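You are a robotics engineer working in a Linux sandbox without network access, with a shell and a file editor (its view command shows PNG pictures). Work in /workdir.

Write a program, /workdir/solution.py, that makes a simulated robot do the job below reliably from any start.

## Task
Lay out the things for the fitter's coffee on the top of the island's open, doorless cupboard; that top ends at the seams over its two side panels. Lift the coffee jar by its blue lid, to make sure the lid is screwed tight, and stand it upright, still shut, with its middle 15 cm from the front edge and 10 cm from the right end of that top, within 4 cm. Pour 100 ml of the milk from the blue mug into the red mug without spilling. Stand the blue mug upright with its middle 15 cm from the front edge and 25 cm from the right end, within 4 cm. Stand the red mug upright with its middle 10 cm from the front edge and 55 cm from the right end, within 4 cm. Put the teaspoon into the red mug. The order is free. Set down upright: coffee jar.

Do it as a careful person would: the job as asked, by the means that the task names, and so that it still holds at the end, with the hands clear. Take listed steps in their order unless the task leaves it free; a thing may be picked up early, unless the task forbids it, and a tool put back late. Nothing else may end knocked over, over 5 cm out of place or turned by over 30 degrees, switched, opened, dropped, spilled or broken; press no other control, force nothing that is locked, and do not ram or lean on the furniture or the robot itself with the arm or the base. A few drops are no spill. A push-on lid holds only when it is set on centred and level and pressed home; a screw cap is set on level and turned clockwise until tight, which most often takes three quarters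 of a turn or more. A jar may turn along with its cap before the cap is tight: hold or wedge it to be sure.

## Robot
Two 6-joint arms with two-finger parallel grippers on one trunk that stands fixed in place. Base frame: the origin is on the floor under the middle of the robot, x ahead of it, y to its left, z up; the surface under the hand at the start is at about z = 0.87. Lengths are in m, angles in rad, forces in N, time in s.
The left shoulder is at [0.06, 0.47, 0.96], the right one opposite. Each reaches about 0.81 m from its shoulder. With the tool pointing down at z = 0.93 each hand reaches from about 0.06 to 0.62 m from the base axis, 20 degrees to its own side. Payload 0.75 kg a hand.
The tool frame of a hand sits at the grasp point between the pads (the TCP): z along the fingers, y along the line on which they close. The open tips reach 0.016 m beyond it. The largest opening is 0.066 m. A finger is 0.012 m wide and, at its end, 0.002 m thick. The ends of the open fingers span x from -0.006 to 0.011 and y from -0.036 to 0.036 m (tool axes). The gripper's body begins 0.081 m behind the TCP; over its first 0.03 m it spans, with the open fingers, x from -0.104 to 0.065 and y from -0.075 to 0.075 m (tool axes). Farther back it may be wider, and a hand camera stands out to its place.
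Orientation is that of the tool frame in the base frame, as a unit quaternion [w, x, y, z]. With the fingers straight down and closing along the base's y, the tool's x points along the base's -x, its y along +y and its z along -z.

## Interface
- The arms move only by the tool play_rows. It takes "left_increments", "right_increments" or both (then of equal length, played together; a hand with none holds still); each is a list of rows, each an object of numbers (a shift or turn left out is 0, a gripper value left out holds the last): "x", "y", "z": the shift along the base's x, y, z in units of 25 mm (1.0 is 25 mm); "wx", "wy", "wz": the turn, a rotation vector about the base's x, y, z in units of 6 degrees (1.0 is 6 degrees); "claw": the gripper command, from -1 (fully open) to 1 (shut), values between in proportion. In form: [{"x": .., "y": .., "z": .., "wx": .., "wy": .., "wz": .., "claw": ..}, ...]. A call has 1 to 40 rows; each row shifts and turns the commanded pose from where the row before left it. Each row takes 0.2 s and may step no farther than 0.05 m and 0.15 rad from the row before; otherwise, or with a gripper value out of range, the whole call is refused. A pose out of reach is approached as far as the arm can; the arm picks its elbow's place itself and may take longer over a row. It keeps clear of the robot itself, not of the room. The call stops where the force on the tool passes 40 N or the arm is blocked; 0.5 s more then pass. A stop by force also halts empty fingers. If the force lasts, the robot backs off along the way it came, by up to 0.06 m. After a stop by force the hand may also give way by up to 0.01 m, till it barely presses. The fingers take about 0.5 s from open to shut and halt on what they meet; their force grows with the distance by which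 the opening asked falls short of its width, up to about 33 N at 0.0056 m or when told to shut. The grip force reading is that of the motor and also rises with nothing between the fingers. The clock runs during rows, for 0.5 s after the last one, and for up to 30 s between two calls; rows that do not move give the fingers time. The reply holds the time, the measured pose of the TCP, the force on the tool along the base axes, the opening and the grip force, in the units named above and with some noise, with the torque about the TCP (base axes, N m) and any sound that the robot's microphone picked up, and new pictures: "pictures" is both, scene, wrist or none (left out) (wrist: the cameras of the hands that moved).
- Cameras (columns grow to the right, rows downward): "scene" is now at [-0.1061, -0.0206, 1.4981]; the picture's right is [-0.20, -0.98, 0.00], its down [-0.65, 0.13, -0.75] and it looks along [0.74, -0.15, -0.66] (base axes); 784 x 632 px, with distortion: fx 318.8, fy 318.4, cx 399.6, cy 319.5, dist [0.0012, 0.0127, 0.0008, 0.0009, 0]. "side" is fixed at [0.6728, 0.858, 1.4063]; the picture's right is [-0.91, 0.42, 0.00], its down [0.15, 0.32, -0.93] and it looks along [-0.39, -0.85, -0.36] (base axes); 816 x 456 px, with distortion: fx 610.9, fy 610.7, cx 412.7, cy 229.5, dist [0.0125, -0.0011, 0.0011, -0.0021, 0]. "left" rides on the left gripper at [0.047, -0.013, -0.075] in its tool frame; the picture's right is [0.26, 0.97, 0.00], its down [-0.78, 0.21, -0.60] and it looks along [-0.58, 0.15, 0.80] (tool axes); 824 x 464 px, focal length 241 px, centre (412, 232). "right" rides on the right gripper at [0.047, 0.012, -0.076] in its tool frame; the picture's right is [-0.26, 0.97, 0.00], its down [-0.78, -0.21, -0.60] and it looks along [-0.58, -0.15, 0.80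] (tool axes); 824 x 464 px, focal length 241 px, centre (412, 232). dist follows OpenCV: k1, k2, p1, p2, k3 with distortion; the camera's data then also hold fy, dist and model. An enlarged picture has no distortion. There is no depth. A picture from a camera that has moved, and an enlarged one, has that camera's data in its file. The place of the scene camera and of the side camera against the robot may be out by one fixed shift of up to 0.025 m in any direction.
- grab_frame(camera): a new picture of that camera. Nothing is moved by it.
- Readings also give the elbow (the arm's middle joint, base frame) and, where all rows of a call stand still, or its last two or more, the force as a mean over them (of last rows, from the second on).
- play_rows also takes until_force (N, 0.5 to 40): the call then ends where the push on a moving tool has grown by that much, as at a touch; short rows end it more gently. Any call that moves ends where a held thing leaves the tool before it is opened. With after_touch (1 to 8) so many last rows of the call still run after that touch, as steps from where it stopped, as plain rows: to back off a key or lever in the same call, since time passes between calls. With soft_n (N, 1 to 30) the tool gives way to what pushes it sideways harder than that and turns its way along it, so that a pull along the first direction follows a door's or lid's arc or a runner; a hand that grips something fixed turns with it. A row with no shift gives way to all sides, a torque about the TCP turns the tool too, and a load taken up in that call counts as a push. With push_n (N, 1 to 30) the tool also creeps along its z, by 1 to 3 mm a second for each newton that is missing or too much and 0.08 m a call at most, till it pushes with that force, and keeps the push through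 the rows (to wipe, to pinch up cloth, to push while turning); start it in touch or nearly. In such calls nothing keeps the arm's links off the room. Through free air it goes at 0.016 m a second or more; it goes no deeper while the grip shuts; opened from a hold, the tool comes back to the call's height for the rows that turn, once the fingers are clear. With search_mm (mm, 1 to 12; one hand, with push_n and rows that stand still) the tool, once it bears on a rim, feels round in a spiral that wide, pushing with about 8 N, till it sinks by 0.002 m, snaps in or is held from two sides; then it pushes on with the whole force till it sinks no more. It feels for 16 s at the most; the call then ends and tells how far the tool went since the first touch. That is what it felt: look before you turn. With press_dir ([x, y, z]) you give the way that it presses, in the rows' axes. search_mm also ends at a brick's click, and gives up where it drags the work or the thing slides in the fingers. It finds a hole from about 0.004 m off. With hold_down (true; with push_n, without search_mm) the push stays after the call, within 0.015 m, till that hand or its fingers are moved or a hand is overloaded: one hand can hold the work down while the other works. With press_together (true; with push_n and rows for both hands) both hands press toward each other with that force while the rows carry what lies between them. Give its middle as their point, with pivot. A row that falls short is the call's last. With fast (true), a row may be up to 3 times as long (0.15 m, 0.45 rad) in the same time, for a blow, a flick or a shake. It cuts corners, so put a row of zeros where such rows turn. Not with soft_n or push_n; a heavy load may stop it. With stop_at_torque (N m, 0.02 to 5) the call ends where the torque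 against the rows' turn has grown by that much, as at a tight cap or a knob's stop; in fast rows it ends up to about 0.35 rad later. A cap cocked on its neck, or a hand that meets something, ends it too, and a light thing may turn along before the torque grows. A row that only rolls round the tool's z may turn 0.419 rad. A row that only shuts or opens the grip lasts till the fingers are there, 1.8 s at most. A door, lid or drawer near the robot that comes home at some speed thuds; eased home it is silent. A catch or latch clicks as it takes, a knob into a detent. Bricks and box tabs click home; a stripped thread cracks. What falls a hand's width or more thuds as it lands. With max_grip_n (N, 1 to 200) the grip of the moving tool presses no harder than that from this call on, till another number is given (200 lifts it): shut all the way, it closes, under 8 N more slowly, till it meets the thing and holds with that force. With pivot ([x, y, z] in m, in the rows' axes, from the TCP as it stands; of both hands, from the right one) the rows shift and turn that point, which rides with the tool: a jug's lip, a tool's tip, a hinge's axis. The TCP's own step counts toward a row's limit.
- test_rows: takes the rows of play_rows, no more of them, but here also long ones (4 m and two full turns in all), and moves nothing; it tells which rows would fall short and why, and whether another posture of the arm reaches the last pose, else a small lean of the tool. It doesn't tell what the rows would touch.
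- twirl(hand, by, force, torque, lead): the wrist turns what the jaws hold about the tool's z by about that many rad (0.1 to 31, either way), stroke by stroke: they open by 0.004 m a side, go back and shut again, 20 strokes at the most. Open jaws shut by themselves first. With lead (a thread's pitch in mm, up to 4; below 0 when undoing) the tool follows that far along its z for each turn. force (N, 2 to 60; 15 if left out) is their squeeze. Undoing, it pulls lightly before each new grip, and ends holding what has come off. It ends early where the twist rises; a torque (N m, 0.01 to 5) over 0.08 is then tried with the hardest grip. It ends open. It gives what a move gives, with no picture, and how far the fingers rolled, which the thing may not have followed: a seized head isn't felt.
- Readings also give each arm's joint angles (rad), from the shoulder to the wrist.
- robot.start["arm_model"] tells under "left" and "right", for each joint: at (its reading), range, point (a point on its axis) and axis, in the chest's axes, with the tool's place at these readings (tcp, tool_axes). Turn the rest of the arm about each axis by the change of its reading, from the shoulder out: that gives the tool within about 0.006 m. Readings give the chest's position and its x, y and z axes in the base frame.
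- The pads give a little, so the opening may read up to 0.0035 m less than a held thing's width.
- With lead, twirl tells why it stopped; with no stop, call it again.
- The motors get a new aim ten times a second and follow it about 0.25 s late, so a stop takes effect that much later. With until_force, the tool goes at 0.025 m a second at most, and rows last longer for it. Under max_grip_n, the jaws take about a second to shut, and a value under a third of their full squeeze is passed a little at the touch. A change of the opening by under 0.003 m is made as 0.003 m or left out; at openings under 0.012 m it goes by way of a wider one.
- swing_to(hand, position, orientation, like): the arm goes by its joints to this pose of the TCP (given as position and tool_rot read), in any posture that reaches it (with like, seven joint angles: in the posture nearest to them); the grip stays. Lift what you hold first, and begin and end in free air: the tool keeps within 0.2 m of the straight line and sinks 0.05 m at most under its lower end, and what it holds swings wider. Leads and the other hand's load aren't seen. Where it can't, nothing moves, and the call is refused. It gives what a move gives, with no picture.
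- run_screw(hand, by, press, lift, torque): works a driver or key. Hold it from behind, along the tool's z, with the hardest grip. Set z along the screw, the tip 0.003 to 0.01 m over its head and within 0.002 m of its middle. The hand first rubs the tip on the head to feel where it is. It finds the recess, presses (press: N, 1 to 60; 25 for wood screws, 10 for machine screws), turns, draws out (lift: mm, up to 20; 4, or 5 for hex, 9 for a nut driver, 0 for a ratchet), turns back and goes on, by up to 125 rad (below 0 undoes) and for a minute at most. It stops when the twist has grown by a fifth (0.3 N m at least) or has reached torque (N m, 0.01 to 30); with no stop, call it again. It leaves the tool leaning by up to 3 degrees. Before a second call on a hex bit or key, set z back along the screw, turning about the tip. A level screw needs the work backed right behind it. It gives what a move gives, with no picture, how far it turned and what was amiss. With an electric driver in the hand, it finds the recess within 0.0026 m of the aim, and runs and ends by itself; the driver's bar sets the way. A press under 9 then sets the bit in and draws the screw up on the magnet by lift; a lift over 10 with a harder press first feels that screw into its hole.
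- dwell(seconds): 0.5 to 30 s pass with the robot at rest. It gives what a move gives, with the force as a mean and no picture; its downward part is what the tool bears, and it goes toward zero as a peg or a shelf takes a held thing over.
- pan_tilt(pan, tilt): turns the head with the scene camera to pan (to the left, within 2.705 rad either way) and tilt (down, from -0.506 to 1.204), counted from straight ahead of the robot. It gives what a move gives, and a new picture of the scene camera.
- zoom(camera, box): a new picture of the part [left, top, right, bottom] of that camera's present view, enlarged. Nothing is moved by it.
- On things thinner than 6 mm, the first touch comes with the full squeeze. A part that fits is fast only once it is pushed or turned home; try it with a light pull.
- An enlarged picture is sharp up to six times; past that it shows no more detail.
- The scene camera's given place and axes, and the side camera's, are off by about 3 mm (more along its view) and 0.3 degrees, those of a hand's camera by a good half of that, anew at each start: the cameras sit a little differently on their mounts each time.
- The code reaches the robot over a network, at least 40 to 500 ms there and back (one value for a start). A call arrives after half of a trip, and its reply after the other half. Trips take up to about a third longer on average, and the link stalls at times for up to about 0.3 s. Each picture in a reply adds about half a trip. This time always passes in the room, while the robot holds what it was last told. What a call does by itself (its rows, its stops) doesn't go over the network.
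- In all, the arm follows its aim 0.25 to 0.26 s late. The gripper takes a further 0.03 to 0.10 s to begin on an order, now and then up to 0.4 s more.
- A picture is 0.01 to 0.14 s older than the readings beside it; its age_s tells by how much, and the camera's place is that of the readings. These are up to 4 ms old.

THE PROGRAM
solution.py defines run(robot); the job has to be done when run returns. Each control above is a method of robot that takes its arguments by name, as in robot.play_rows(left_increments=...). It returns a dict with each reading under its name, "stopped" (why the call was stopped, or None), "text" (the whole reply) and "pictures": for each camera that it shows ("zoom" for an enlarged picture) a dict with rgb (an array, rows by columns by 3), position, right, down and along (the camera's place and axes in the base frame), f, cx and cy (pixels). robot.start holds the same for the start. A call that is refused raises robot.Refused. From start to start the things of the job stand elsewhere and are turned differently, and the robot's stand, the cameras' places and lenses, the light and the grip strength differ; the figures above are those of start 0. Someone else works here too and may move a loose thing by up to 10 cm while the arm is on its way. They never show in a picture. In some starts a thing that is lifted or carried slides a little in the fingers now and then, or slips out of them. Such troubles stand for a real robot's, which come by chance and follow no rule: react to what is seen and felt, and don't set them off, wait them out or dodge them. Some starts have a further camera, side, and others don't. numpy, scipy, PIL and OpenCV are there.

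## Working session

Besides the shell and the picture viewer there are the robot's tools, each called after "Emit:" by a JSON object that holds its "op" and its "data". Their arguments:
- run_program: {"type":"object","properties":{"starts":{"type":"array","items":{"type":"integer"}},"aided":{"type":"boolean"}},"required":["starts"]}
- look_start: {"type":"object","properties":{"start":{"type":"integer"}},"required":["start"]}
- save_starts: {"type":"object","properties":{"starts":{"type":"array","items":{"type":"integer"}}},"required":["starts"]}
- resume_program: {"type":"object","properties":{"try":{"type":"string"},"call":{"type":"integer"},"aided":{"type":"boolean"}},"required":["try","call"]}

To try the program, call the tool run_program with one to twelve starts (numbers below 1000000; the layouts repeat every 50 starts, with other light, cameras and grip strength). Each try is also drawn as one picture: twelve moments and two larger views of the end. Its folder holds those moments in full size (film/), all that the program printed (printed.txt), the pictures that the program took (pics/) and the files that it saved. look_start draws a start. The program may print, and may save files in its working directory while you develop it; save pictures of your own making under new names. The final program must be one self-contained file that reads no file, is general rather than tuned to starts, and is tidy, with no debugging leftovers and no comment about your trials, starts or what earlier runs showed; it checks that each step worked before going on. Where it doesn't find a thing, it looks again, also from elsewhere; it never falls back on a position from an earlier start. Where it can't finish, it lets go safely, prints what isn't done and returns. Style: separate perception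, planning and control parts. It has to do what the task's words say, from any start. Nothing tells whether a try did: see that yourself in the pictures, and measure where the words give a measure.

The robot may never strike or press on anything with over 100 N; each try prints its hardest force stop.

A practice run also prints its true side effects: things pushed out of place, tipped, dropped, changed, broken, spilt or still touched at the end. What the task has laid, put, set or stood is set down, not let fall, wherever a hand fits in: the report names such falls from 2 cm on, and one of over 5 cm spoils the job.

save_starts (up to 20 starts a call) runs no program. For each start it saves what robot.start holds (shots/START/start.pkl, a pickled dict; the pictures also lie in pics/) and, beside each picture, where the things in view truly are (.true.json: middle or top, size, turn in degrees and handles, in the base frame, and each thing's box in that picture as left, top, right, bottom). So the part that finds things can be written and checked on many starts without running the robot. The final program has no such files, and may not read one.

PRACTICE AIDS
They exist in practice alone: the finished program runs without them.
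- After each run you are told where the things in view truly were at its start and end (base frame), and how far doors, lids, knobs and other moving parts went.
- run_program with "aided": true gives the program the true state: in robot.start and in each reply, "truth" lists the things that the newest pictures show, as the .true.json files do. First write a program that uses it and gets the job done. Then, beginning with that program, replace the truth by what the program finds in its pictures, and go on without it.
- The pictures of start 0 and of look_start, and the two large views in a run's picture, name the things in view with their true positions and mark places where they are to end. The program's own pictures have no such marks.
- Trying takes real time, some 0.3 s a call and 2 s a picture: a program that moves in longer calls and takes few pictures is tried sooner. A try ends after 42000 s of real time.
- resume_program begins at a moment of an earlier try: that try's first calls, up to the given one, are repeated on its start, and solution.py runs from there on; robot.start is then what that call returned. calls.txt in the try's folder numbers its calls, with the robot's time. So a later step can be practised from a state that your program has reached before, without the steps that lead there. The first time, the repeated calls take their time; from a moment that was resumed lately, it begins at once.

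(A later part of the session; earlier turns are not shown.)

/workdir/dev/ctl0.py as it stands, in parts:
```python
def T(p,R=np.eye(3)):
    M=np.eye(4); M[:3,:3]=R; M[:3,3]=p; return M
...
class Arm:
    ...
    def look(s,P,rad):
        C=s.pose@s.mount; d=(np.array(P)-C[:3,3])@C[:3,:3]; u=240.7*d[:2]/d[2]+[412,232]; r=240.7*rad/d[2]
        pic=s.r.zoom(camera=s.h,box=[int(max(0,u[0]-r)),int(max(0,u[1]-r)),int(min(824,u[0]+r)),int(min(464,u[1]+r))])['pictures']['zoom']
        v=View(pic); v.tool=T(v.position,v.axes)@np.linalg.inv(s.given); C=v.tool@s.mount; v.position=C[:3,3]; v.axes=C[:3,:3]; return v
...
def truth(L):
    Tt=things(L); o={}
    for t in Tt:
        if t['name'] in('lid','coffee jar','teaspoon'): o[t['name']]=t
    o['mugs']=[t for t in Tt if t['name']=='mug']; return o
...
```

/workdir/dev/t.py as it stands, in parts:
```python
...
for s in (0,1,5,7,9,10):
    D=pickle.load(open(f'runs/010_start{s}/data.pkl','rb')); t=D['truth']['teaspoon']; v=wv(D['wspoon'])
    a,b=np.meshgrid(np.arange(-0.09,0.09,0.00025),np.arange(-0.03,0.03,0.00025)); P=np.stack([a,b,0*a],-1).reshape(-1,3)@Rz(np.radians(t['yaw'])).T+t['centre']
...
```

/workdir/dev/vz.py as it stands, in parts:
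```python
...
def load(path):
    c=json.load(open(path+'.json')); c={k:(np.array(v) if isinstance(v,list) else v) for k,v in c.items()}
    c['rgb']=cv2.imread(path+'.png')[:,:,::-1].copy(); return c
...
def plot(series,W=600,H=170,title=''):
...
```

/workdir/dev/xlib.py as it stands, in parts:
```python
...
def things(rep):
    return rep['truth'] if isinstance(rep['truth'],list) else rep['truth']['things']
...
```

View /workdir/v.png

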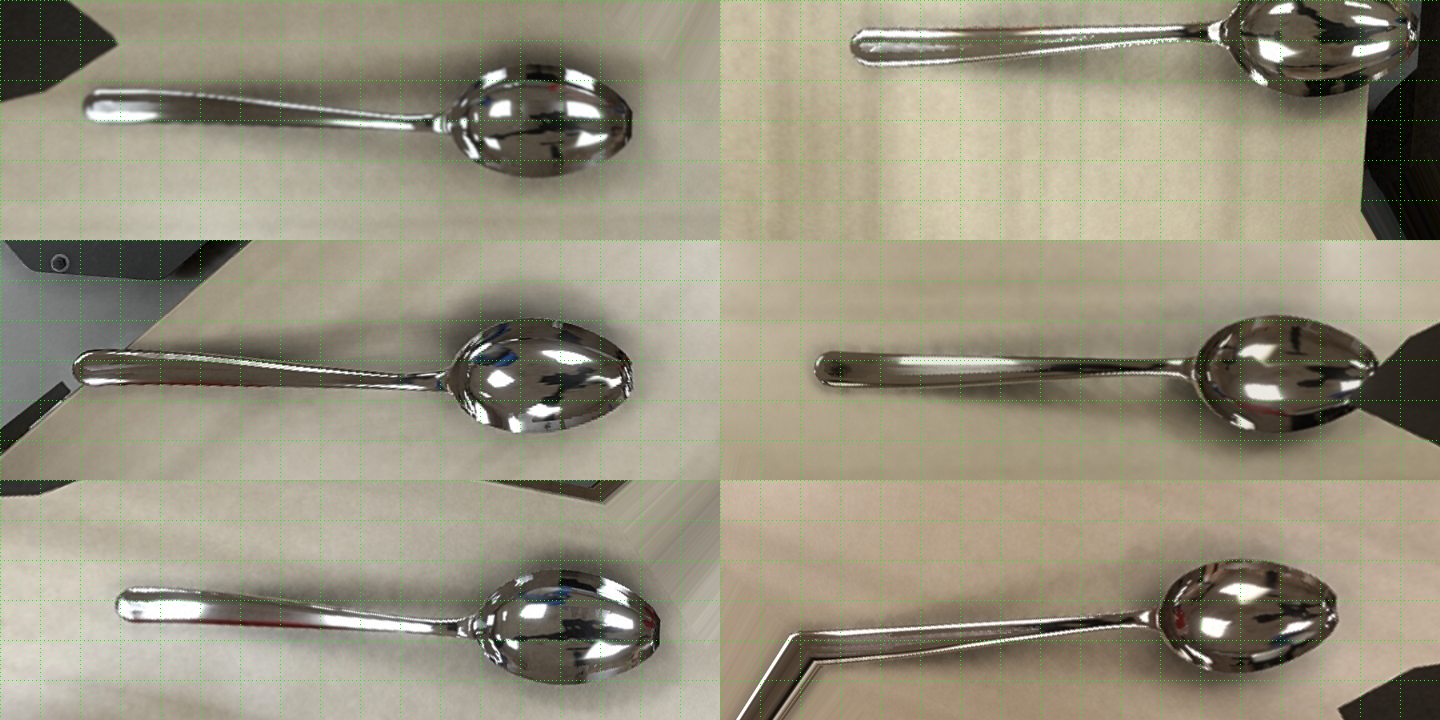

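```bash
mkdir -p /workdir/dev/src; cd /workdir; cat > dev/src/a_head.py <<'E'
"""Lay out the fitter's coffee: jar, two mugs, 100 ml of milk and a teaspoon.

The program looks at the top, plans the next open step, carries it out and looks again,
until a last look shows everything in its place.

Lengths are in m, angles in rad, volumes in ml. A pose is a 4 x 4 matrix in the base frame.
A thing's pose has its origin in the middle of its foot, z up its axis and x toward a mug's
handle or the spoon's bowl.
"""
import itertools
from dataclasses import dataclass, field, replace

import cv2
import numpy as np
from scipy import ndimage, optimize
from scipy.spatial.transform import Rotation

# ======================================================================================
# Geometry
# ======================================================================================

X, Y, Z = np.eye(3)
deg = np.radians


def unit(v):
    v = np.asarray(v, float)
    return v / np.linalg.norm(v, axis=-1, keepdims=True)


def norm(v):
    return np.linalg.norm(v, axis=-1)


def wrap(angle):
    return (angle + np.pi) % (2 * np.pi) - np.pi


def xyz(x, y, z):
    return np.stack(np.broadcast_arrays(x, y, z), -1).astype(float)


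def spin(vector):
    """Rotation matrices of rotation vectors."""
    vector = np.asarray(vector, float)
    return Rotation.from_rotvec(vector.reshape(-1, 3)).as_matrix().reshape(vector.shape + (3,))


def about(axis, angle):
    return spin(np.multiply.outer(angle, axis))


def pose(position=(0, 0, 0), axes=np.eye(3)):
    position, axes = np.asarray(position, float), np.asarray(axes, float)
    matrix = np.zeros(np.broadcast_shapes(position.shape[:-1], axes.shape[:-2]) + (4, 4))
    matrix[..., :3, :3], matrix[..., :3, 3], matrix[..., 3, 3] = axes, position, 1
    return matrix


def place(p):
    return p[..., :3, 3]


def axes_of(p):
    return p[..., :3, :3]


def heading(p):
    return np.arctan2(p[..., 1, 0], p[..., 0, 0])


def tilt_of(p):
    return np.arccos(np.clip(p[..., 2, 2], -1, 1))


def shifted(p, by):
    return pose(place(p) + by, axes_of(p))


def turned(p, rotation, centre):
    return pose(centre + (rotation @ (place(p) - centre)[..., None])[..., 0], rotation @ axes_of(p))


def carried(p, points):
    """Points given in the frame of p, in the frame that p is given in."""
    return np.asarray(points, float) @ np.swapaxes(axes_of(p), -1, -2) + (
        place(p) if p.ndim == 2 else place(p)[..., None, :])


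def turn_between(a, b):
    return Rotation.from_matrix(axes_of(b) @ np.swapaxes(axes_of(a), -1, -2)).as_rotvec()


def swing(a, b):
    """The shortest rotation that takes direction a to direction b."""
    normal = np.cross(a, b)
    return spin(normal / (norm(normal) + 1e-12) * np.arctan2(norm(normal), np.dot(a, b)))


def line(a, b, step=0.02, turn=0.1):
    """Evenly spaced poses from a (left out) to b."""
    shift, rotation = place(b) - place(a), turn_between(a, b)
    count = max(1, int(np.ceil(max(norm(shift) / step, norm(rotation) / turn))))
    share = np.arange(1, count + 1)[:, None] / count
    return pose(place(a) + share * shift, spin(share * rotation) @ axes_of(a))


def circle(radius, height, angles=np.linspace(0, 2 * np.pi, 96, endpoint=False)):
    return xyz(radius * np.cos(angles), radius * np.sin(angles), height)


def grid(xs, ys, z=0.0):
    return xyz(np.asarray(xs)[:, None], np.asarray(ys)[None, :], z)


# ======================================================================================
# The job and its things
# ======================================================================================

TABLE = 0.87
TOP_DEPTH, TOP_WIDTH, PANEL = 0.28, 0.65, 0.018
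JAR, BLUE, RED, SPOON = "coffee jar", "blue mug", "red mug", "teaspoon"
MUGS = (BLUE, RED)
GOALS = {JAR: (0.15, 0.10), BLUE: (0.15, 0.25), RED: (0.10, 0.55)}  # from front edge, right end
MILK = 100.0

MUG_HEIGHT, MUG_RADIUS, MUG_WALL = 0.0955, 0.0398, 0.0038
MUG_FLOOR = 0.006
LID_FOOT, LID_TOP = 0.140, 0.166
HANDLE = np.array([[0.048, 0, 0.078], [0.057, 0, 0.078], [0.066, 0, 0.071], [0.071, 0, 0.058],
                   [0.067, 0, 0.043], [0.058, 0, 0.033], [0.048, 0, 0.028]])
# Along the spoon: distance from its middle, half width, height.
SPOON_LINES = np.array([[-0.070, 0.0020, 0.003], [-0.066, 0.0044, 0.003], [-0.045, 0.0044, 0.007],
                        [-0.015, 0.0031, 0.012], [0.005, 0.0021, 0.012], [0.021, 0.0021, 0.009],
                        [0.027, 0.0085, 0.008], [0.035, 0.0130, 0.008], [0.045, 0.0145, 0.008],
                        [0.055, 0.0128, 0.008], [0.064, 0.0085, 0.008], [0.070, 0.0025, 0.008]])


def rounded(radius, height, size, start, end):
    return [(radius + size * np.cos(a), height + size * np.sin(a))
            for a in deg(np.linspace(start, end, 4))]


@dataclass(frozen=True)
class Kind:
    """What is known of a thing before it is seen."""
    mass: float
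    posts: list             # upright cylinders that contain it: x, radius, height
    colour: str = None      # of the round part by which it is found
    profile: list = None    # of that part: radius, height
    lip: tuple = None       # the ring where the colour ends at a mug's mouth


MUG_PROFILE = (rounded(0.0326, 0.0052, 0.0052, -90, 0)
               + rounded(MUG_RADIUS - 0.002, MUG_HEIGHT - 0.002, 0.002, 0, 90))
MUG_POSTS = [(0, 0.040, MUG_HEIGHT), (0.048, 0.012, 0.086), (0.066, 0.012, 0.084)]
KINDS = {
    JAR: Kind(0.45, [(0, 0.040, 0.135), (0, 0.033, LID_TOP)], "blue",
              [(0.0327, LID_FOOT)] + rounded(0.0297, LID_TOP - 0.0024, 0.0024, 0, 90)),
    BLUE: Kind(0.42, MUG_POSTS, "blue", MUG_PROFILE, (0.0382, 0.0951)),
    RED: Kind(0.32, MUG_POSTS, "red", MUG_PROFILE, (0.0362, 0.0945)),
    SPOON: Kind(0.03, [(x, 0.007, 0.012) for x in (-0.063, -0.042, -0.021, 0, 0.02)]
                + [(0.037, 0.015, 0.012), (0.055, 0.015, 0.012)]),
}


def bore(height):
    """A mug's inner radius at that height."""
    return MUG_RADIUS - MUG_WALL - 0.021 * (MUG_HEIGHT - height)


def mug_holds(level, tilt=0.0):
    """The milk in a tilted mug whose surface meets the low side of the wall at that height."""
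    heights = np.linspace(MUG_FLOOR, level, 200)
    radius = bore(heights)
    dry = np.clip((bore(level) - (level - heights) / max(np.tan(tilt), 1e-6)) / radius, -1, 1)
    areas = radius ** 2 * (np.arccos(dry) - dry * np.sqrt(1 - dry ** 2))
    return 1e6 * areas.mean() * max(level - MUG_FLOOR, 0)


def brim_tilt(volume):
    """The tilt at which that much milk just reaches the lip."""
    tilts = deg(np.arange(90, 0, -1.0))
    return np.interp(volume, [mug_holds(MUG_HEIGHT, t) for t in tilts], tilts)


@dataclass
class World:
    """The top (origin at its front right corner, x to the back, y to the left) and the things."""
    top: np.ndarray
    things: dict = field(default_factory=dict)

    def goal(self, name):
        return carried(self.top, GOALS[name] + (0,))

    def miss(self, name):
        return norm((place(self.things[name]) - self.goal(name))[:2])

    def on_top(self, points):
        return carried(np.linalg.inv(self.top), points)

    def without(self, *names):
        return World(self.top, {n: p for n, p in self.things.items() if n not in names})


class Trouble(Exception):
    """A step did not work out; it may be tried again after a new look."""


E
cat > dev/src/b_see.py <<'E'
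# ======================================================================================
# Perception
# ======================================================================================

# Corners of an open finger in the tool frame, for the finger on the side of +y.
FINGER = np.array([[x, 0.0331 + y, z] for z, xs, ys in (
    (0.016, (-0.0017, 0.0082), (0.0, 0.0021)),
    (-0.020, (-0.0146, 0.0150), (0.0035, 0.0190))) for x in xs for y in ys])


class View:
    """A picture with its camera."""

    def __init__(self, picture):
        self.rgb = np.asarray(picture["rgb"], np.float32)
        self.size = np.array(self.rgb.shape[1::-1])
        u, _, vt = np.linalg.svd(np.c_[picture["right"], picture["down"], picture["along"]])
        self.camera = pose(picture["position"], u @ vt)
        self.focal = np.array([picture["f"], picture.get("fy", picture["f"])])
        self.centre = np.array([picture["cx"], picture["cy"]]) - 0.5
        self.distortion = picture.get("dist")
        self.hidden = np.zeros(self.rgb.shape[:2], np.float32)
        self.tints = {}

    def project(self, points):
        local = (points - place(self.camera)) @ axes_of(self.camera)
        flat = np.clip(local[..., :2] / np.maximum(local[..., 2:], 1e-3), -3, 3)
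        if self.distortion is not None:
            k1, k2, p1, p2, k3 = self.distortion
            x, y = flat[..., 0], flat[..., 1]
            r = x * x + y * y
            gain = 1 + k1 * r + k2 * r ** 2 + k3 * r ** 3
            flat = np.stack([x * gain + 2 * p1 * x * y + p2 * (r + 2 * x * x),
                             y * gain + p1 * (r + 2 * y * y) + 2 * p2 * x * y], -1)
        return flat * self.focal + self.centre

    def scale(self, point):
        """Pixels to the metre at that point."""
        return self.focal[0] / max(0.02, (point - place(self.camera)) @ self.camera[:3, 2])

    def box(self, points):
        """The part of the picture that holds these points, as zoom takes it."""
        pixels = self.project(np.reshape(points, (-1, 3)))
        low = np.clip(pixels.min(0), 0, self.size - 40)
        return [int(v) for v in np.r_[low, np.clip(pixels.max(0), low + 40, self.size)]]

    @staticmethod
    def sample(image, pixels, outside=0.0):
        rows = pixels.astype(np.float32).reshape(-1, pixels.shape[-2], 2)
        values = cv2.remap(image, rows, None, cv2.INTER_LINEAR, borderValue=(outside,) * 3)
        return values.reshape(pixels.shape[:-1] + image.shape[2:])

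    def shows(self, pixels):
        inside = np.all((pixels > 3) & (pixels < self.size - 4), -1)
        return inside & (self.sample(self.hidden, pixels) < 0.5)

    def silhouette(self, points, margin=0):
        mask = np.zeros(self.hidden.shape, np.float32)
        hull = cv2.convexHull(np.round(self.project(points)).astype(np.int32))
        cv2.fillConvexPoly(mask, hull, 1)
        if margin:
            cv2.polylines(mask, [hull], True, 1, 2 * int(np.ceil(margin)))
        return mask

    def tint(self, colour):
        if colour not in self.tints:
            r, g, b = np.moveaxis(cv2.GaussianBlur(self.rgb, (0, 0), 0.8), 2, 0)
            self.tints[colour] = (b - r if colour == "blue" else r - 2 * g + 0.6 * b) / (r + g + b + 40)
        return self.tints[colour]

    def painted(self, colour):
        """1 where the picture has that colour, 0 where not."""
        return np.clip((self.tint(colour) - (0.06 if colour == "blue" else 0.10)) / 0.08, 0, 1)


def find_mount(view, mount):
    """Where a hand's camera truly sits in the tool frame, from the outline of the open fingers."""
    grey, position = view.rgb.mean(2), place(mount).copy()

    def pixels_from(camera, points):
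        view.camera = pose(camera, axes_of(mount))
        return view.project(points)

    for reach in (14, 10, 6, 4, 3, 3):
        points, normals = [], []
        for corners in (FINGER, FINGER * [1, -1, 1]):
            pixels = pixels_from(position, corners)
            hull = cv2.convexHull(pixels.astype(np.float32), returnPoints=False)[:, 0]
            for i, j in np.sort(np.c_[hull, np.roll(hull, -1)]):
                side = pixels[j] - pixels[i]
                if i < 4 and norm(side) > 9:
                    normal = unit([side[1], -side[0]])
                    shares = np.linspace(0.2, 0.8, 10) if j < 4 else np.linspace(0.06, 0.5, 10)
                    points += list(corners[i] + shares[:, None] * (corners[j] - corners[i]))
                    normals += [normal * np.sign(normal @ (pixels[i] - pixels.mean(0)))] * 10
        points, normals = np.array(points), np.array(normals)
        pixels, steps = pixels_from(position, points), np.arange(-reach - 2, reach + 2.1, 0.5)
        profile = view.sample(grey, pixels[:, None] + steps[:, None] * normals[:, None])
        rise = ndimage.gaussian_filter1d(profile, 1.5, axis=1, order=1) * (abs(steps) <= reach)
        offsets = peak_centre(rise, steps, steps[np.argmax(rise / (profile + 10), 1)], 2.1)
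        slopes = np.stack([((pixels_from(position + 1e-5 * e, points) - pixels) * normals).sum(1) / 1e-5
                           for e in np.eye(3)], 1)
        position = position + robust_step(slopes, offsets, np.clip(rise.max(1) / 8, 0, 1), 0.15 * reach,
                                          place(mount) - position, np.full(3, 0.003))
    return pose(position, axes_of(mount))


def peak_centre(strength, steps, near, width):
    strength = strength * (abs(steps - near[:, None]) <= width)
    strength = np.maximum(strength - 0.5 * strength.max(1, keepdims=True), 0)
    return (strength * steps).sum(1) / (strength.sum(1) + 1e-9)


def robust_step(slopes, offsets, weights, tolerance, prior, prior_sd):
    """Least squares that disregards offsets much farther off than the tolerance."""
    step = np.zeros(slopes.shape[1])
    for k in range(8):
        w = weights / (1 + ((offsets - slopes @ step) / (tolerance * (1 + 3 * 0.5 ** k))) ** 2) ** 2
        step = np.linalg.solve(slopes.T @ (w[:, None] * slopes) + np.diag(prior_sd ** -2.0),
                               slopes.T @ (w * offsets) + prior * prior_sd ** -2.0)
    return step


# ---- The top -------------------------------------------------------------------------

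def find_top(view):
    """The top's pose from its front edge and the brown side panels, or None."""
    step, best = 0.002, (0.0, None)
    xs, ys = np.arange(0.10, 0.62, step), np.arange(-0.62, 0.46, step)
    width, panel = round(TOP_WIDTH / step), round(PANEL / step)
    for yaw in deg(np.arange(-6, 6.1, 1.0)):
        frame = pose((0, 0, TABLE), about(Z, yaw))
        r, g, b = np.moveaxis(view.sample(view.rgb, view.project(carried(frame, grid(xs, ys)))), 2, 0)
        light = np.log(r + g + b + 30)
        # The board's face is a band a little darker than the top, with the dark opening below it.
        rise = np.clip(ndimage.gaussian_filter1d(light, 0.8, axis=0, order=1), -0.12, 0.12)
        edge = ndimage.uniform_filter1d(rise, width - 2 * panel, axis=1)[:, width // 2:-width // 2]
        edge = edge[:-5] + 0.7 * edge[5:]
        fronts = np.argmax(edge[:130], 0) + 5
        brown = np.clip((r - g) / (r + g + b + 30), 0, 0.1)
        for front in np.unique(fronts):
            across = np.median(brown[front + 4:front + 60], 0)
            strip = ndimage.uniform_filter1d(across, panel)
            half, rights = panel // 2 + 1, np.arange(2 * panel, len(edge[0]) - 2 * panel)
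            panels = (np.minimum(strip[rights - half], strip[rights + half])
                      - np.maximum(strip[rights - half - panel], strip[rights + half + panel]))
            left = strip[rights + width - half] - strip[rights + width - half - panel]
            score = np.maximum(panels + 0.5 * np.minimum(left, 0.01), 0) * edge[front - 5, rights]
            i = np.argmax(score)
            if score[i] > best[0]:
                best = (score[i], frame @ pose((xs[front], ys[rights[i]], 0)))
    return best[1] if best[0] > 2e-4 else None


# ---- Mugs and lid --------------------------------------------------------------------

def skin(kind):
    return np.vstack([circle(*ring) for ring in kind.profile])


def head_of(name):
    """The middle of a thing's upper face, in its own frame."""
    return Z * KINDS[name].profile[-1][1] if name != SPOON else Z * 0.008


def search_round(view, kind, feet):
    """The foot, of those given, at which an upright thing of this kind best explains the colours."""
    (_, low), (_, high) = kind.profile[0], kind.profile[-1]
    radius = max(r for r, _ in kind.profile)
    toward = place(view.camera) - feet
    facing = np.arctan2(toward[:, 1], toward[:, 0])[:, None]
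    side = np.arccos(np.clip(radius / norm(toward[:, :2]), 0, 0.95))[:, None]
    paint = view.painted(kind.colour)

    def share(*rings):
        pixels = view.project(feet[:, None] + np.concatenate([circle(*r) for r in rings], 1))
        shown = view.shows(pixels)
        return (view.sample(paint, pixels) * shown).sum(1) / (shown.sum(1) + 3)

    wall, whole = facing + side * np.linspace(-0.8, 0.8, 7), facing + deg(np.arange(0, 360, 30))
    heights = low + (high - low) * np.array([0.15, 0.4, 0.65, 0.85])
    inside = [(radius - 0.002, h, wall) for h in heights]
    outside = [(radius + 0.008, h, facing + side * np.array([-1, 1])) for h in heights]
    outside += [(radius + 0.004, low - 0.005, wall), (radius + 0.008, high, np.pi + wall)]
    (outside if kind.lip else inside).append((radius - 0.011, high, whole))
    return feet[np.argmax(share(*inside) - share(*outside))]


def spaced(view, loop, count):
    """Points evenly spread in the picture along a closed loop, with their outward normals there."""
    loop = np.vstack([loop, loop[:1]])
    pixels = view.project(loop)
    sides = np.diff(pixels, axis=0)
    lengths = norm(sides) + 1e-9
    reached = np.r_[0, np.cumsum(lengths)]
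    wanted = (np.arange(count) + 0.5) / count * reached[-1]
    i = np.clip(np.searchsorted(reached, wanted) - 1, 0, len(lengths) - 1)
    points = loop[i] + ((wanted - reached[i]) / lengths[i])[:, None] * (loop[i + 1] - loop[i])
    normals = np.c_[sides[i, 1], -sides[i, 0]] / lengths[i, None]
    return points, normals * np.sign(np.sum(normals * (view.project(points) - pixels.mean(0))))


def outline(view, kind, p):
    """Points where the thing's colour ends, with normals that point out of the colour."""
    surface = carried(p, skin(kind))
    hull = cv2.convexHull(view.project(surface).astype(np.float32), returnPoints=False)[:, 0]
    points, normals = spaced(view, surface[hull], 160)
    if kind.lip and (place(view.camera) - place(p)) @ p[:3, 2] > kind.lip[1] + 0.02:
        lip, outward = spaced(view, carried(p, circle(*kind.lip)), 80)
        points, normals = np.vstack([points, lip]), np.vstack([normals, -outward])
    return points, normals


def colour_edges(view, colour, pixels, normals, reach):
    """How far along each normal the colour ends, and how plainly."""
    steps = np.arange(-reach - 2, reach + 2.1, 0.5)
    rays = pixels[:, None] + steps[:, None] * normals[:, None]
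    beside = 1.5 * np.c_[-normals[:, 1], normals[:, 0]][:, None]
    tint, rgb = (sum(view.sample(image, rays + k * beside) for k in (-1, 0, 1)) / 3
                 for image in (view.tint(colour), view.rgb))
    fall = -2 * ndimage.gaussian_filter1d(tint, 2, axis=1, order=1)
    best = np.argmax(fall * np.exp(-0.5 * (steps / (0.8 * reach)) ** 2) * (abs(steps) <= reach), 1)
    strength = fall[np.arange(len(best)), best]
    change = norm(ndimage.gaussian_filter1d(rgb, 1.5, axis=1, order=1))
    return peak_centre(change, steps, steps[best], 1.6), (strength > 0.008) * np.clip(strength / 0.025, 0, 1)


def fit_round(view, kind, guess, tilt_sd=0.1, height_sd=0.03):
    """The pose that lays the outline on the picture's edges, and the share of it that fits."""
    p, middle = guess, Z * (kind.profile[0][1] + kind.profile[-1][1]) / 2
    for reach in (0.015, 0.012, 0.008, 0.006, 0.005, 0.003, 0.002, 0.002, 0.0012, 0.0012):
        centre = carried(p, middle)
        points, normals = outline(view, kind, p)
        pixels, scale = view.project(points), view.scale(centre)
        offsets, weights = colour_edges(view, kind.colour, pixels, normals, np.clip(reach * scale, 2.5, 90))
        shown = view.shows(pixels)
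        motions = list(np.eye(3)) + [np.cross(p[:3, k], points - centre) for k in (0, 1)]
        slopes = np.stack([((view.project(points + 1e-5 * m) - pixels) * normals).sum(1) / 1e-5
                           for m in motions], 1)
        prior = np.r_[carried(guess, middle) - centre, np.cross(p[:3, 2], guess[:3, 2]) @ p[:3, :2]]
        tolerance = max(0.2 * reach * scale, 0.3)
        step = robust_step(slopes, offsets, weights * shown / (4 * tolerance) ** 2, tolerance, prior,
                           np.array([0.03, 0.03, height_sd, tilt_sd, tilt_sd]))
        p = shifted(turned(p, spin(p[:3, :2] @ step[3:]), centre), step[:3])
    fits = shown & (weights > 0.2) & (abs(offsets - slopes @ step) < max(0.0006 * scale, 0.7))
    return p, fits.sum() / max(shown.sum(), 0.7 * len(shown))


def handle_votes(view, name, p):
    """For every 5 degrees of heading, how well a handle pointing that way suits the picture."""
    kind = KINDS[name]
    frames = p @ pose(axes=about(Z, deg(np.arange(0, 360, 5.0)) - heading(p)))
    points = carried(frames, HANDLE)
    pixels = view.project(points)
    body = view.silhouette(carried(p, skin(kind)), 0.002 * view.scale(place(p)))
    clear = view.sample(body, pixels) < 0.5
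    votes = clear * (1.6 * view.sample(view.painted(kind.colour), pixels) - 0.6)
    # Against its own mug a handle shows only by its shading.
    light = cv2.GaussianBlur(np.log(view.rgb.sum(2) + 30), (0, 0), 1.0)
    on, left, right = (view.sample(light, view.project(carried(frames, HANDLE + y * Y)))
                       for y in (0, 0.010, -0.010))
    in_front = ~clear & (frames[:, :3, 0] @ (place(view.camera) - place(p)) > 0)[:, None]
    votes += in_front * 0.5 * np.clip((on - np.maximum(left, right)) / 0.15, 0, 1)
    return (votes * view.shows(pixels)).sum(1)


def with_handle(p, votes):
    best = deg(5.0 * np.argmax(ndimage.gaussian_filter1d(votes, 2, mode="wrap")))
    return p @ pose(axes=about(Z, best - heading(p)))


def milk_level(view, p):
    """The height of the line on the far inner wall below which it is lighter, and its plainness."""
    eye = carried(np.linalg.inv(p), place(view.camera))
    heights = np.arange(0.075, MUG_FLOOR + 0.004, -0.00025)[:, None]
    wall = circle(bore(heights), heights, np.arctan2(-eye[1], -eye[0]) + deg(np.arange(-100, 101.0)))
    at_mouth = wall + (eye - wall) * ((MUG_HEIGHT - heights) / (eye[2] - heights))[..., None]
    pixels = view.project(carried(p, wall))
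    shown = (norm(at_mouth[..., :2]) < bore(MUG_HEIGHT) - 0.0012) & view.shows(pixels)
    shown = ndimage.minimum_filter1d(shown, 9, axis=0)
    light = np.log(view.sample(view.rgb, pixels).mean(2) + 5)
    rise = np.clip(ndimage.gaussian_filter1d(light, 2, axis=0, order=1) / 0.02, -1, 1)
    rise = (rise * shown).sum(1) / (shown.sum(1) + 20)
    plainness = rise - 0.5 * ndimage.median_filter(rise, 41, mode="nearest")
    return heights[np.argmax(plainness), 0], plainness.max()


# ---- The spoon -----------------------------------------------------------------------

def spoon_points():
    """Points on the spoon and just beside it, with weights that sum to 1 and to -1."""
    xs = np.arange(-0.068, 0.069, 0.002)
    half, height = (np.interp(xs, SPOON_LINES[:, 0], SPOON_LINES[:, k]) for k in (1, 2))
    on = np.vstack([xyz(xs, k * np.maximum(half - 0.001, 0), height) for k in (-1, -0.5, 0, 0.5, 1)])
    beside = np.vstack([xyz(xs, k * (half + gap), height) for k in (-1, 1) for gap in (0.003, 0.006)]
                       + [xyz(x, np.linspace(-0.003, 0.003, 8), 0.005) for x in (-0.076, -0.073, 0.073, 0.076)])
    return np.vstack([on, beside]), np.r_[np.full(len(on), 1 / len(on)), np.full(len(beside), -1 / len(beside))]


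def metal(view, scale):
    """1 where the picture has the sharp lights and darks of polished steel, 0 on plain wood."""
    light = np.log(view.rgb.sum(2) + 30)
    shrink = min(1.0, 500 / scale)
    small = cv2.resize(light, None, fx=shrink, fy=shrink, interpolation=cv2.INTER_AREA)
    ground = cv2.resize(ndimage.median_filter(small, max(5, int(0.05 * scale * shrink))), tuple(view.size))
    contrast = np.clip((abs(cv2.GaussianBlur(light, (0, 0), 0.6) - ground) - 0.1) / 0.3, 0, 1)
    size = 2 * int(0.0015 * scale + 0.5) + 1
    return cv2.morphologyEx(contrast, cv2.MORPH_CLOSE, np.ones((size, size)))


def find_spoon(view, world, near=None, within=0.03):
    """The spoon lying on the top, anywhere or near a pose, and how well it fits."""
    points, weights = spoon_points()
    image = metal(view, view.scale(place(near) if near is not None else carried(world.top, (0.1, 0.3, 0))))
    valid = view.silhouette(carried(world.top, grid((0.003, TOP_DEPTH - 0.003), (-0.1, TOP_WIDTH - 0.004))
                                    .reshape(-1, 3))) * (1 - view.hidden)
    for name, p in world.without(SPOON).things.items():
        for x, radius, height in KINDS[name].posts:
            post = np.vstack([circle(radius + 0.002, h) for h in (0, height)]) + x * X
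            valid *= 1 - view.silhouette(carried(p, post))
    image = (image * valid + 0.15 * (1 - valid)).astype(np.float32)

    step, reach = 0.002, 42
    if near is None:
        frame, yaws = world.top, deg(np.arange(0, 360, 4.0))
        xs, ys = np.arange(-0.02, TOP_DEPTH + 0.02, step), np.arange(-0.05, TOP_WIDTH + 0.05, step)
    else:
        frame, yaws = near, deg(np.arange(-20, 21, 4.0))
        xs = ys = np.arange(-within, within, step)
    flat = view.sample(image, view.project(carried(frame, grid(
        xs[0] + step * np.arange(-reach, len(xs) + reach), ys[0] + step * np.arange(-reach, len(ys) + reach), 0.008))))
    best = (-1.0, None)
    for yaw in yaws:
        cells = np.round((points @ about(Z, yaw).T)[:, :2] / step).astype(int) + reach
        template = np.zeros((2 * reach + 1,) * 2, np.float32)
        np.add.at(template, tuple(cells.T), weights)
        match = cv2.matchTemplate(flat, template, cv2.TM_CCORR)
        i, j = np.unravel_index(np.argmax(match), match.shape)
        if match[i, j] > best[0]:
            best = (match[i, j], frame @ pose((xs[i], ys[j], 0), about(Z, yaw)))
    return refine_spoon(view, image, best[1], free_height=near is not None)


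def refine_spoon(view, image, start, free_height):
    points, weights = spoon_points()
    image = cv2.GaussianBlur(image, (0, 0), max(0.5, 0.0008 * view.scale(place(start))))
    ray = place(view.camera) - place(start)

    def posed(v):
        return shifted(start @ pose((v[0], v[1], 0), about(Z, v[2] / 0.07)), free_height * v[3] * ray / ray[2])

    def misfit(v):
        return (v[3] / 0.05) ** 2 - view.sample(image, view.project(carried(posed(v), points))) @ weights

    result = optimize.minimize(misfit, np.zeros(4), method="Nelder-Mead", options=dict(
        initial_simplex=np.vstack([np.zeros(4), np.diag([0.003, 0.002, 0.002, 0.008])]), xatol=1e-4, fatol=1e-4))
    return posed(result.x), -result.fun


E
cat > dev/t_see.py <<'E'
import sys,pickle,json,time,glob
exec(open('dev/src/a_head.py').read()); exec(open('dev/src/b_see.py').read())
import importlib.util
sys.path.insert(0,'dev'); import vz
np.set_printoptions(precision=1,suppress=True,linewidth=200)
def mx(t):
    y=np.radians(t['yaw']); return np.array(t['centre'])-0.019*np.array([np.cos(y),np.sin(y),0])-[0,0,0.047]
def test(tag,pic,tr,top):
    t0=time.time(); v=View(pic); feet=grid(np.arange(0.15,0.68,0.007),np.arange(-0.55,0.42,0.007),TABLE).reshape(-1,3); f={}
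    for n in (JAR,BLUE,RED):
        f[n]=fit_round(v,KINDS[n],pose(search_round(v,KINDS[n],feet)),tilt_sd=0.002)
    good=[place(p)[2]-TABLE for p,q in f.values() if q>0.6]; dz=np.median(good) if good else 0
    v.camera=shifted(v.camera,-dz*Z); w=World(find_top(v)); 
    if w.top is None: print(tag,'no top'); return
    mugs=sorted(tr['mugs'],key=lambda t:-mx(t)[1]); T={JAR:np.array(tr['coffee jar']['centre']),BLUE:mx(mugs[0]),RED:mx(mugs[1])}; Yw={BLUE:mugs[0]['yaw'],RED:mugs[1]['yaw']}
    e=(place(w.top)-top+[0.15,0.33,0])[:2]; s=f'{tag} dz {dz*1e3:.0f} top {e*1e3} {np.degrees(heading(w.top)):.0f}'
    for n in f:
        p,q=fit_round(v,KINDS[n],pose(place(f[n][0])*[1,1,0]+TABLE*Z),tilt_sd=0.002,height_sd=0.001); w.things[n]=p; s+=f' | {n[0]} {((place(p)-T[n])[:2]-e)*1e3} {q:.2f}'
        if n in MUGS: s+=f' h{np.degrees(wrap(heading(with_handle(p,handle_votes(v,n,p)))-np.radians(Yw[n]))):.0f}'
    p,q=find_spoon(v,w); t=tr['teaspoon']; s+=f" | s {((place(p)-t['centre'])[:2]-e)*1e3} {np.degrees(wrap(heading(p)-np.radians(t['yaw']))):.0f} {q:.2f}"
    print(s,f'{time.time()-t0:.1f}s')
if __name__=='__main__':
  for s in (0,1,5,6,7,9,10):
    D=pickle.load(open(f'runs/010_start{s}/data.pkl','rb')); test(f'o{s}',D['over'],D['truth'],np.array(D['top']))
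  for s in range(20):
    st=pickle.load(open(f'shots/{s}/start.pkl','rb')); J=json.load(open(glob.glob(f'shots/{s}/pics/*scene.true.json')[0])); J=J if isinstance(J,list) else J['things']
    tr={t['name']:t for t in J}; tr['mugs']=[t for t in J if t['name']=='mug']
    try: test(f's{s}',st['pictures']['scene'],tr,np.array([t for t in J if 'cupboard' in t['name']][0]['top']))
    except (KeyError,IndexError) as ex: print(s,'missing',ex)
E
python3 dev/t_see.py
```

```text
o0 dz 3 top [22. -3.] 0 | c [-12.4  -4.6] 0.96 | b [-10.6  -4.5] 0.82 h-175 | r [-11.3  -4.5] 0.67 h1 | s [-12.5  -5.9] 2 0.44 1.7s
o1 dz -1 top [28. -5.] 0 | c [-11.7  -4.1] 0.96 | b [ 210.6 -472.4] 0.22 h54 | r [-12.   -4.4] 0.80 h-1 | s [-11.8  -3.4] 1 0.77 1.3s
o5 dz 2 top [14. 17.] 0 | c [-8.4 -2.8] 0.94 | b [ 268.  -417.9] 0.19 h48 | r [-9.3 -0.8] 0.68 h7 | s [-10.3  -5.4] 1 0.67 1.9s
o6 dz 10 top [-6.  9.] 0 | c [-11.3 -11.3] 0.96 | b [ 187.  -402.8] 0.20 h176 | r [-12.7 -11.3] 0.78 h0 | s [-13.2 -11.1] -0 0.80 1.3s
o7 dz 10 top [ -2. -13.] 0 | c [-9.3 -2.6] 0.89 | b [-11.4  -0.8] 0.77 h-1 | r [-11.8  -1.9] 0.68 h1 | s [-11.7  -1.9] -3 0.44 1.4s
o9 dz 1 top [37.8 11.1] 1 | c [-16.9  -8.2] 0.94 | b [  84.6 -421.2] 0.21 h-24 | r [-19.1  -8. ] 0.61 h-0 | s [-20.1 -10.7] 2 0.61 1.2s
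o10 dz 3 top [60.4  1.5] 4 | c [-39.1  -7.4] 0.90 | b [-39.2  -5.7] 0.74 h-175 | r [-40.3  -6.8] 0.66 h-4 | s [-41.5  -4.8] -4 0.45 1.3s
s0 dz 0 top [24. -5.] 0 | c [-12.1  -2.5] 0.93 | b [-10.3  -2. ] 0.76 h-175 | r [-10.7  -2.1] 0.57 h1 | s [-14.5  -3.4] -0 0.37 2.4s
s1 dz -2 top [30. -5.] 0 | c [-12.5  -4.4] 0.97 | b [-11.9  -2.7] 0.69 h-1 | r [-12.7  -4.6] 0.66 h-1 | s [-11.9  -3.5] 1 0.75 3.2s
s2 dz 1 top [34. -3.] 0 | c [-7.3 -5.7] 0.78 | b [ 222.3 -482. ] 0.36 h-35 | r [-10.1  -3. ] 0.48 h-1 | s [-11.1  -2.6] 1 0.78 3.1s
s3 dz 12 top [22.  7.] 0 | c [-132.6  358.1] 0.44 | b [-14.   -3.5] 0.57 h5 | r [-10.5  -4.4] 0.68 h9 | s [-10.6  -5.9] -0 0.54 3.1s
s4 dz 6 top [ 26. -11.] 0 | c [-9.6 -3.8] 0.99 | b [-11.8  -2.6] 0.70 h11 | r [-12.7  -2.3] 0.62 h-1 | s [-13.1  -2.9] -1 0.61 2.5s
s5 dz 1 top [12. 17.] 0 | c [-7.3 -2.5] 0.94 | b [ 270.8 -413.8] 0.24 h63 | r [-8.8 -1.1] 0.60 h7 | s [-7.5 -6. ] 1 0.66 2.4s
s6 dz 9 top [-6. -1.] 0 | c [-11.1  -2. ] 0.99 | b [ 185.1 -391.4] 0.28 h171 | r [-11.2  -1.6] 0.75 h0 | s [-11.5  -2.1] 0 0.74 3.5s
s7 dz 6 top [  0. -15.] 0 | c [-5.5 -2.2] 1.00 | b [-9.8  1.7] 0.75 h-96 | r [-6.7 -0.3] 0.48 h6 | s [-10.   -0.5] -2 0.34 3.1s
s8 dz 3 top [ 14. -13.] 0 | c [-11.2  -3.7] 0.96 | b [-11.4  -2.3] 0.65 h-56 | r [-10.  -4.] 0.69 h173 | s [-11.8  -4.3] -1 0.54 3.0s
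s9 dz -2 top [35.9  3. ] 1 | c [-15.5  -1. ] 0.96 | b [-21.3  -0.8] 0.78 h1 | r [-17.4  -0.2] 0.55 h0 | s [-18.1  -3.4] 1 0.56 3.2s
s10 dz 5 top [30. -1.] 0 | c [-12.3  -3.2] 0.93 | b [ 232.6 -430.3] 0.33 h150 | r [-13.7  -5.4] 0.63 h-39 | s [-12.3  -0.8] -4 0.42 3.5s
s11 dz 4 top [ 6. 17.] 0 | c [-11.   -2.2] 0.74 | b [-12.6   0.5] 0.75 h4 | r [-11.7  -0.8] 0.59 h-1 | s [-12.4  -5.1] 2 0.62 2.9s
s12 dz 6 top [16. 19.] 0 | c [-7.3 -3.2] 0.96 | b [-9.9  3.6] 0.66 h-3 | r [-9.2  1.5] 0.50 h-3 | s [-12.3  -0.2] -2 0.38 2.3s
s13 dz 4 top [-2.  1.] 0 | c [-7.9 -4.4] 1.00 | b [ 228.2 -367.2] 0.24 h-10 | r [-10.4  -1.4] 0.47 h-1 | s [-11.6  -4.1] -0 0.57 2.8s
s14 dz 1 top [-2. -3.] 0 | c [-6.4 -1.6] 0.83 | b [-10.3   3.9] 0.68 h-23 | r [-5.3  2.6] 0.63 h176 | s [-11.6  -3.4] 1 0.61 2.6s
s15 dz 11 top [ 8. -5.] 0 | c [-12.5  -5.9] 0.91 | b [-10.1  -8. ] 0.65 h68 | r [-12.4  -4.7] 0.63 h29 | s [-11.   -7.7] 2 0.47 2.6s
s16 dz 11 top [  6. -15.] 0 | c [-12.8  -3.4] 0.76 | b [-13.2  -4.4] 0.62 h0 | r [-13.5  -4.2] 0.64 h0 | s [-11.9  -4.7] -2 0.60 2.6s
s17 dz 5 top [ 8. 15.] 0 | c [-8.9 -2.5] 0.88 | b [-8.1 -2. ] 0.75 h-155 | r [-7.9 -2.5] 0.76 h-179 | s [-11.6  -0.5] -4 0.52 2.2s
s18 dz 1 top [14. 17.] 0 | c [-6.1  0.3] 0.99 | b [-9.1  3.9] 0.66 h2 | r [-7.8  1.8] 0.61 h-169 | s [-10.7  -2.1] 3 0.50 2.1s
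s19 dz 8 top [26. -9.] 0 | c [-7.3 -2.1] 0.97 | b [-12.   -0.7] 0.59 h-165 | r [-9.4 -0.7] 0.66 h-2 | s [-11.8  -1.3] 1 0.66 2.3s
```

```bash
cd /workdir; cat > dev/t.py <<'E'
exec(open('dev/t_see.py').read().split("def test")[0])
ims=[]
for s in (0,1,5,6,7,9,10):
    D=pickle.load(open(f'runs/010_start{s}/data.pkl','rb')); v=View(D['over']); c=D['top']
    xs,ys=np.arange(c[0]-0.11,c[0]-0.0,0.002),np.arange(c[1]-0.42,c[1]+0.42,0.002)
    r,g,b=np.moveaxis(v.sample(v.rgb,v.project(grid(xs,ys,TABLE))),2,0); t=r+g+b+30
    ims.append(vz.plot([(ys-c[1],np.median((r-g)/t,0)),(ys-c[1],np.median((g-b)/t,0)),(ys-c[1],0.05*np.log(np.median(t,0)/400+.2))],W=800,H=200))
vz.grid(ims[1:],2,'v.png')
E
python3 dev/t.py
```

```text
(no output)
```

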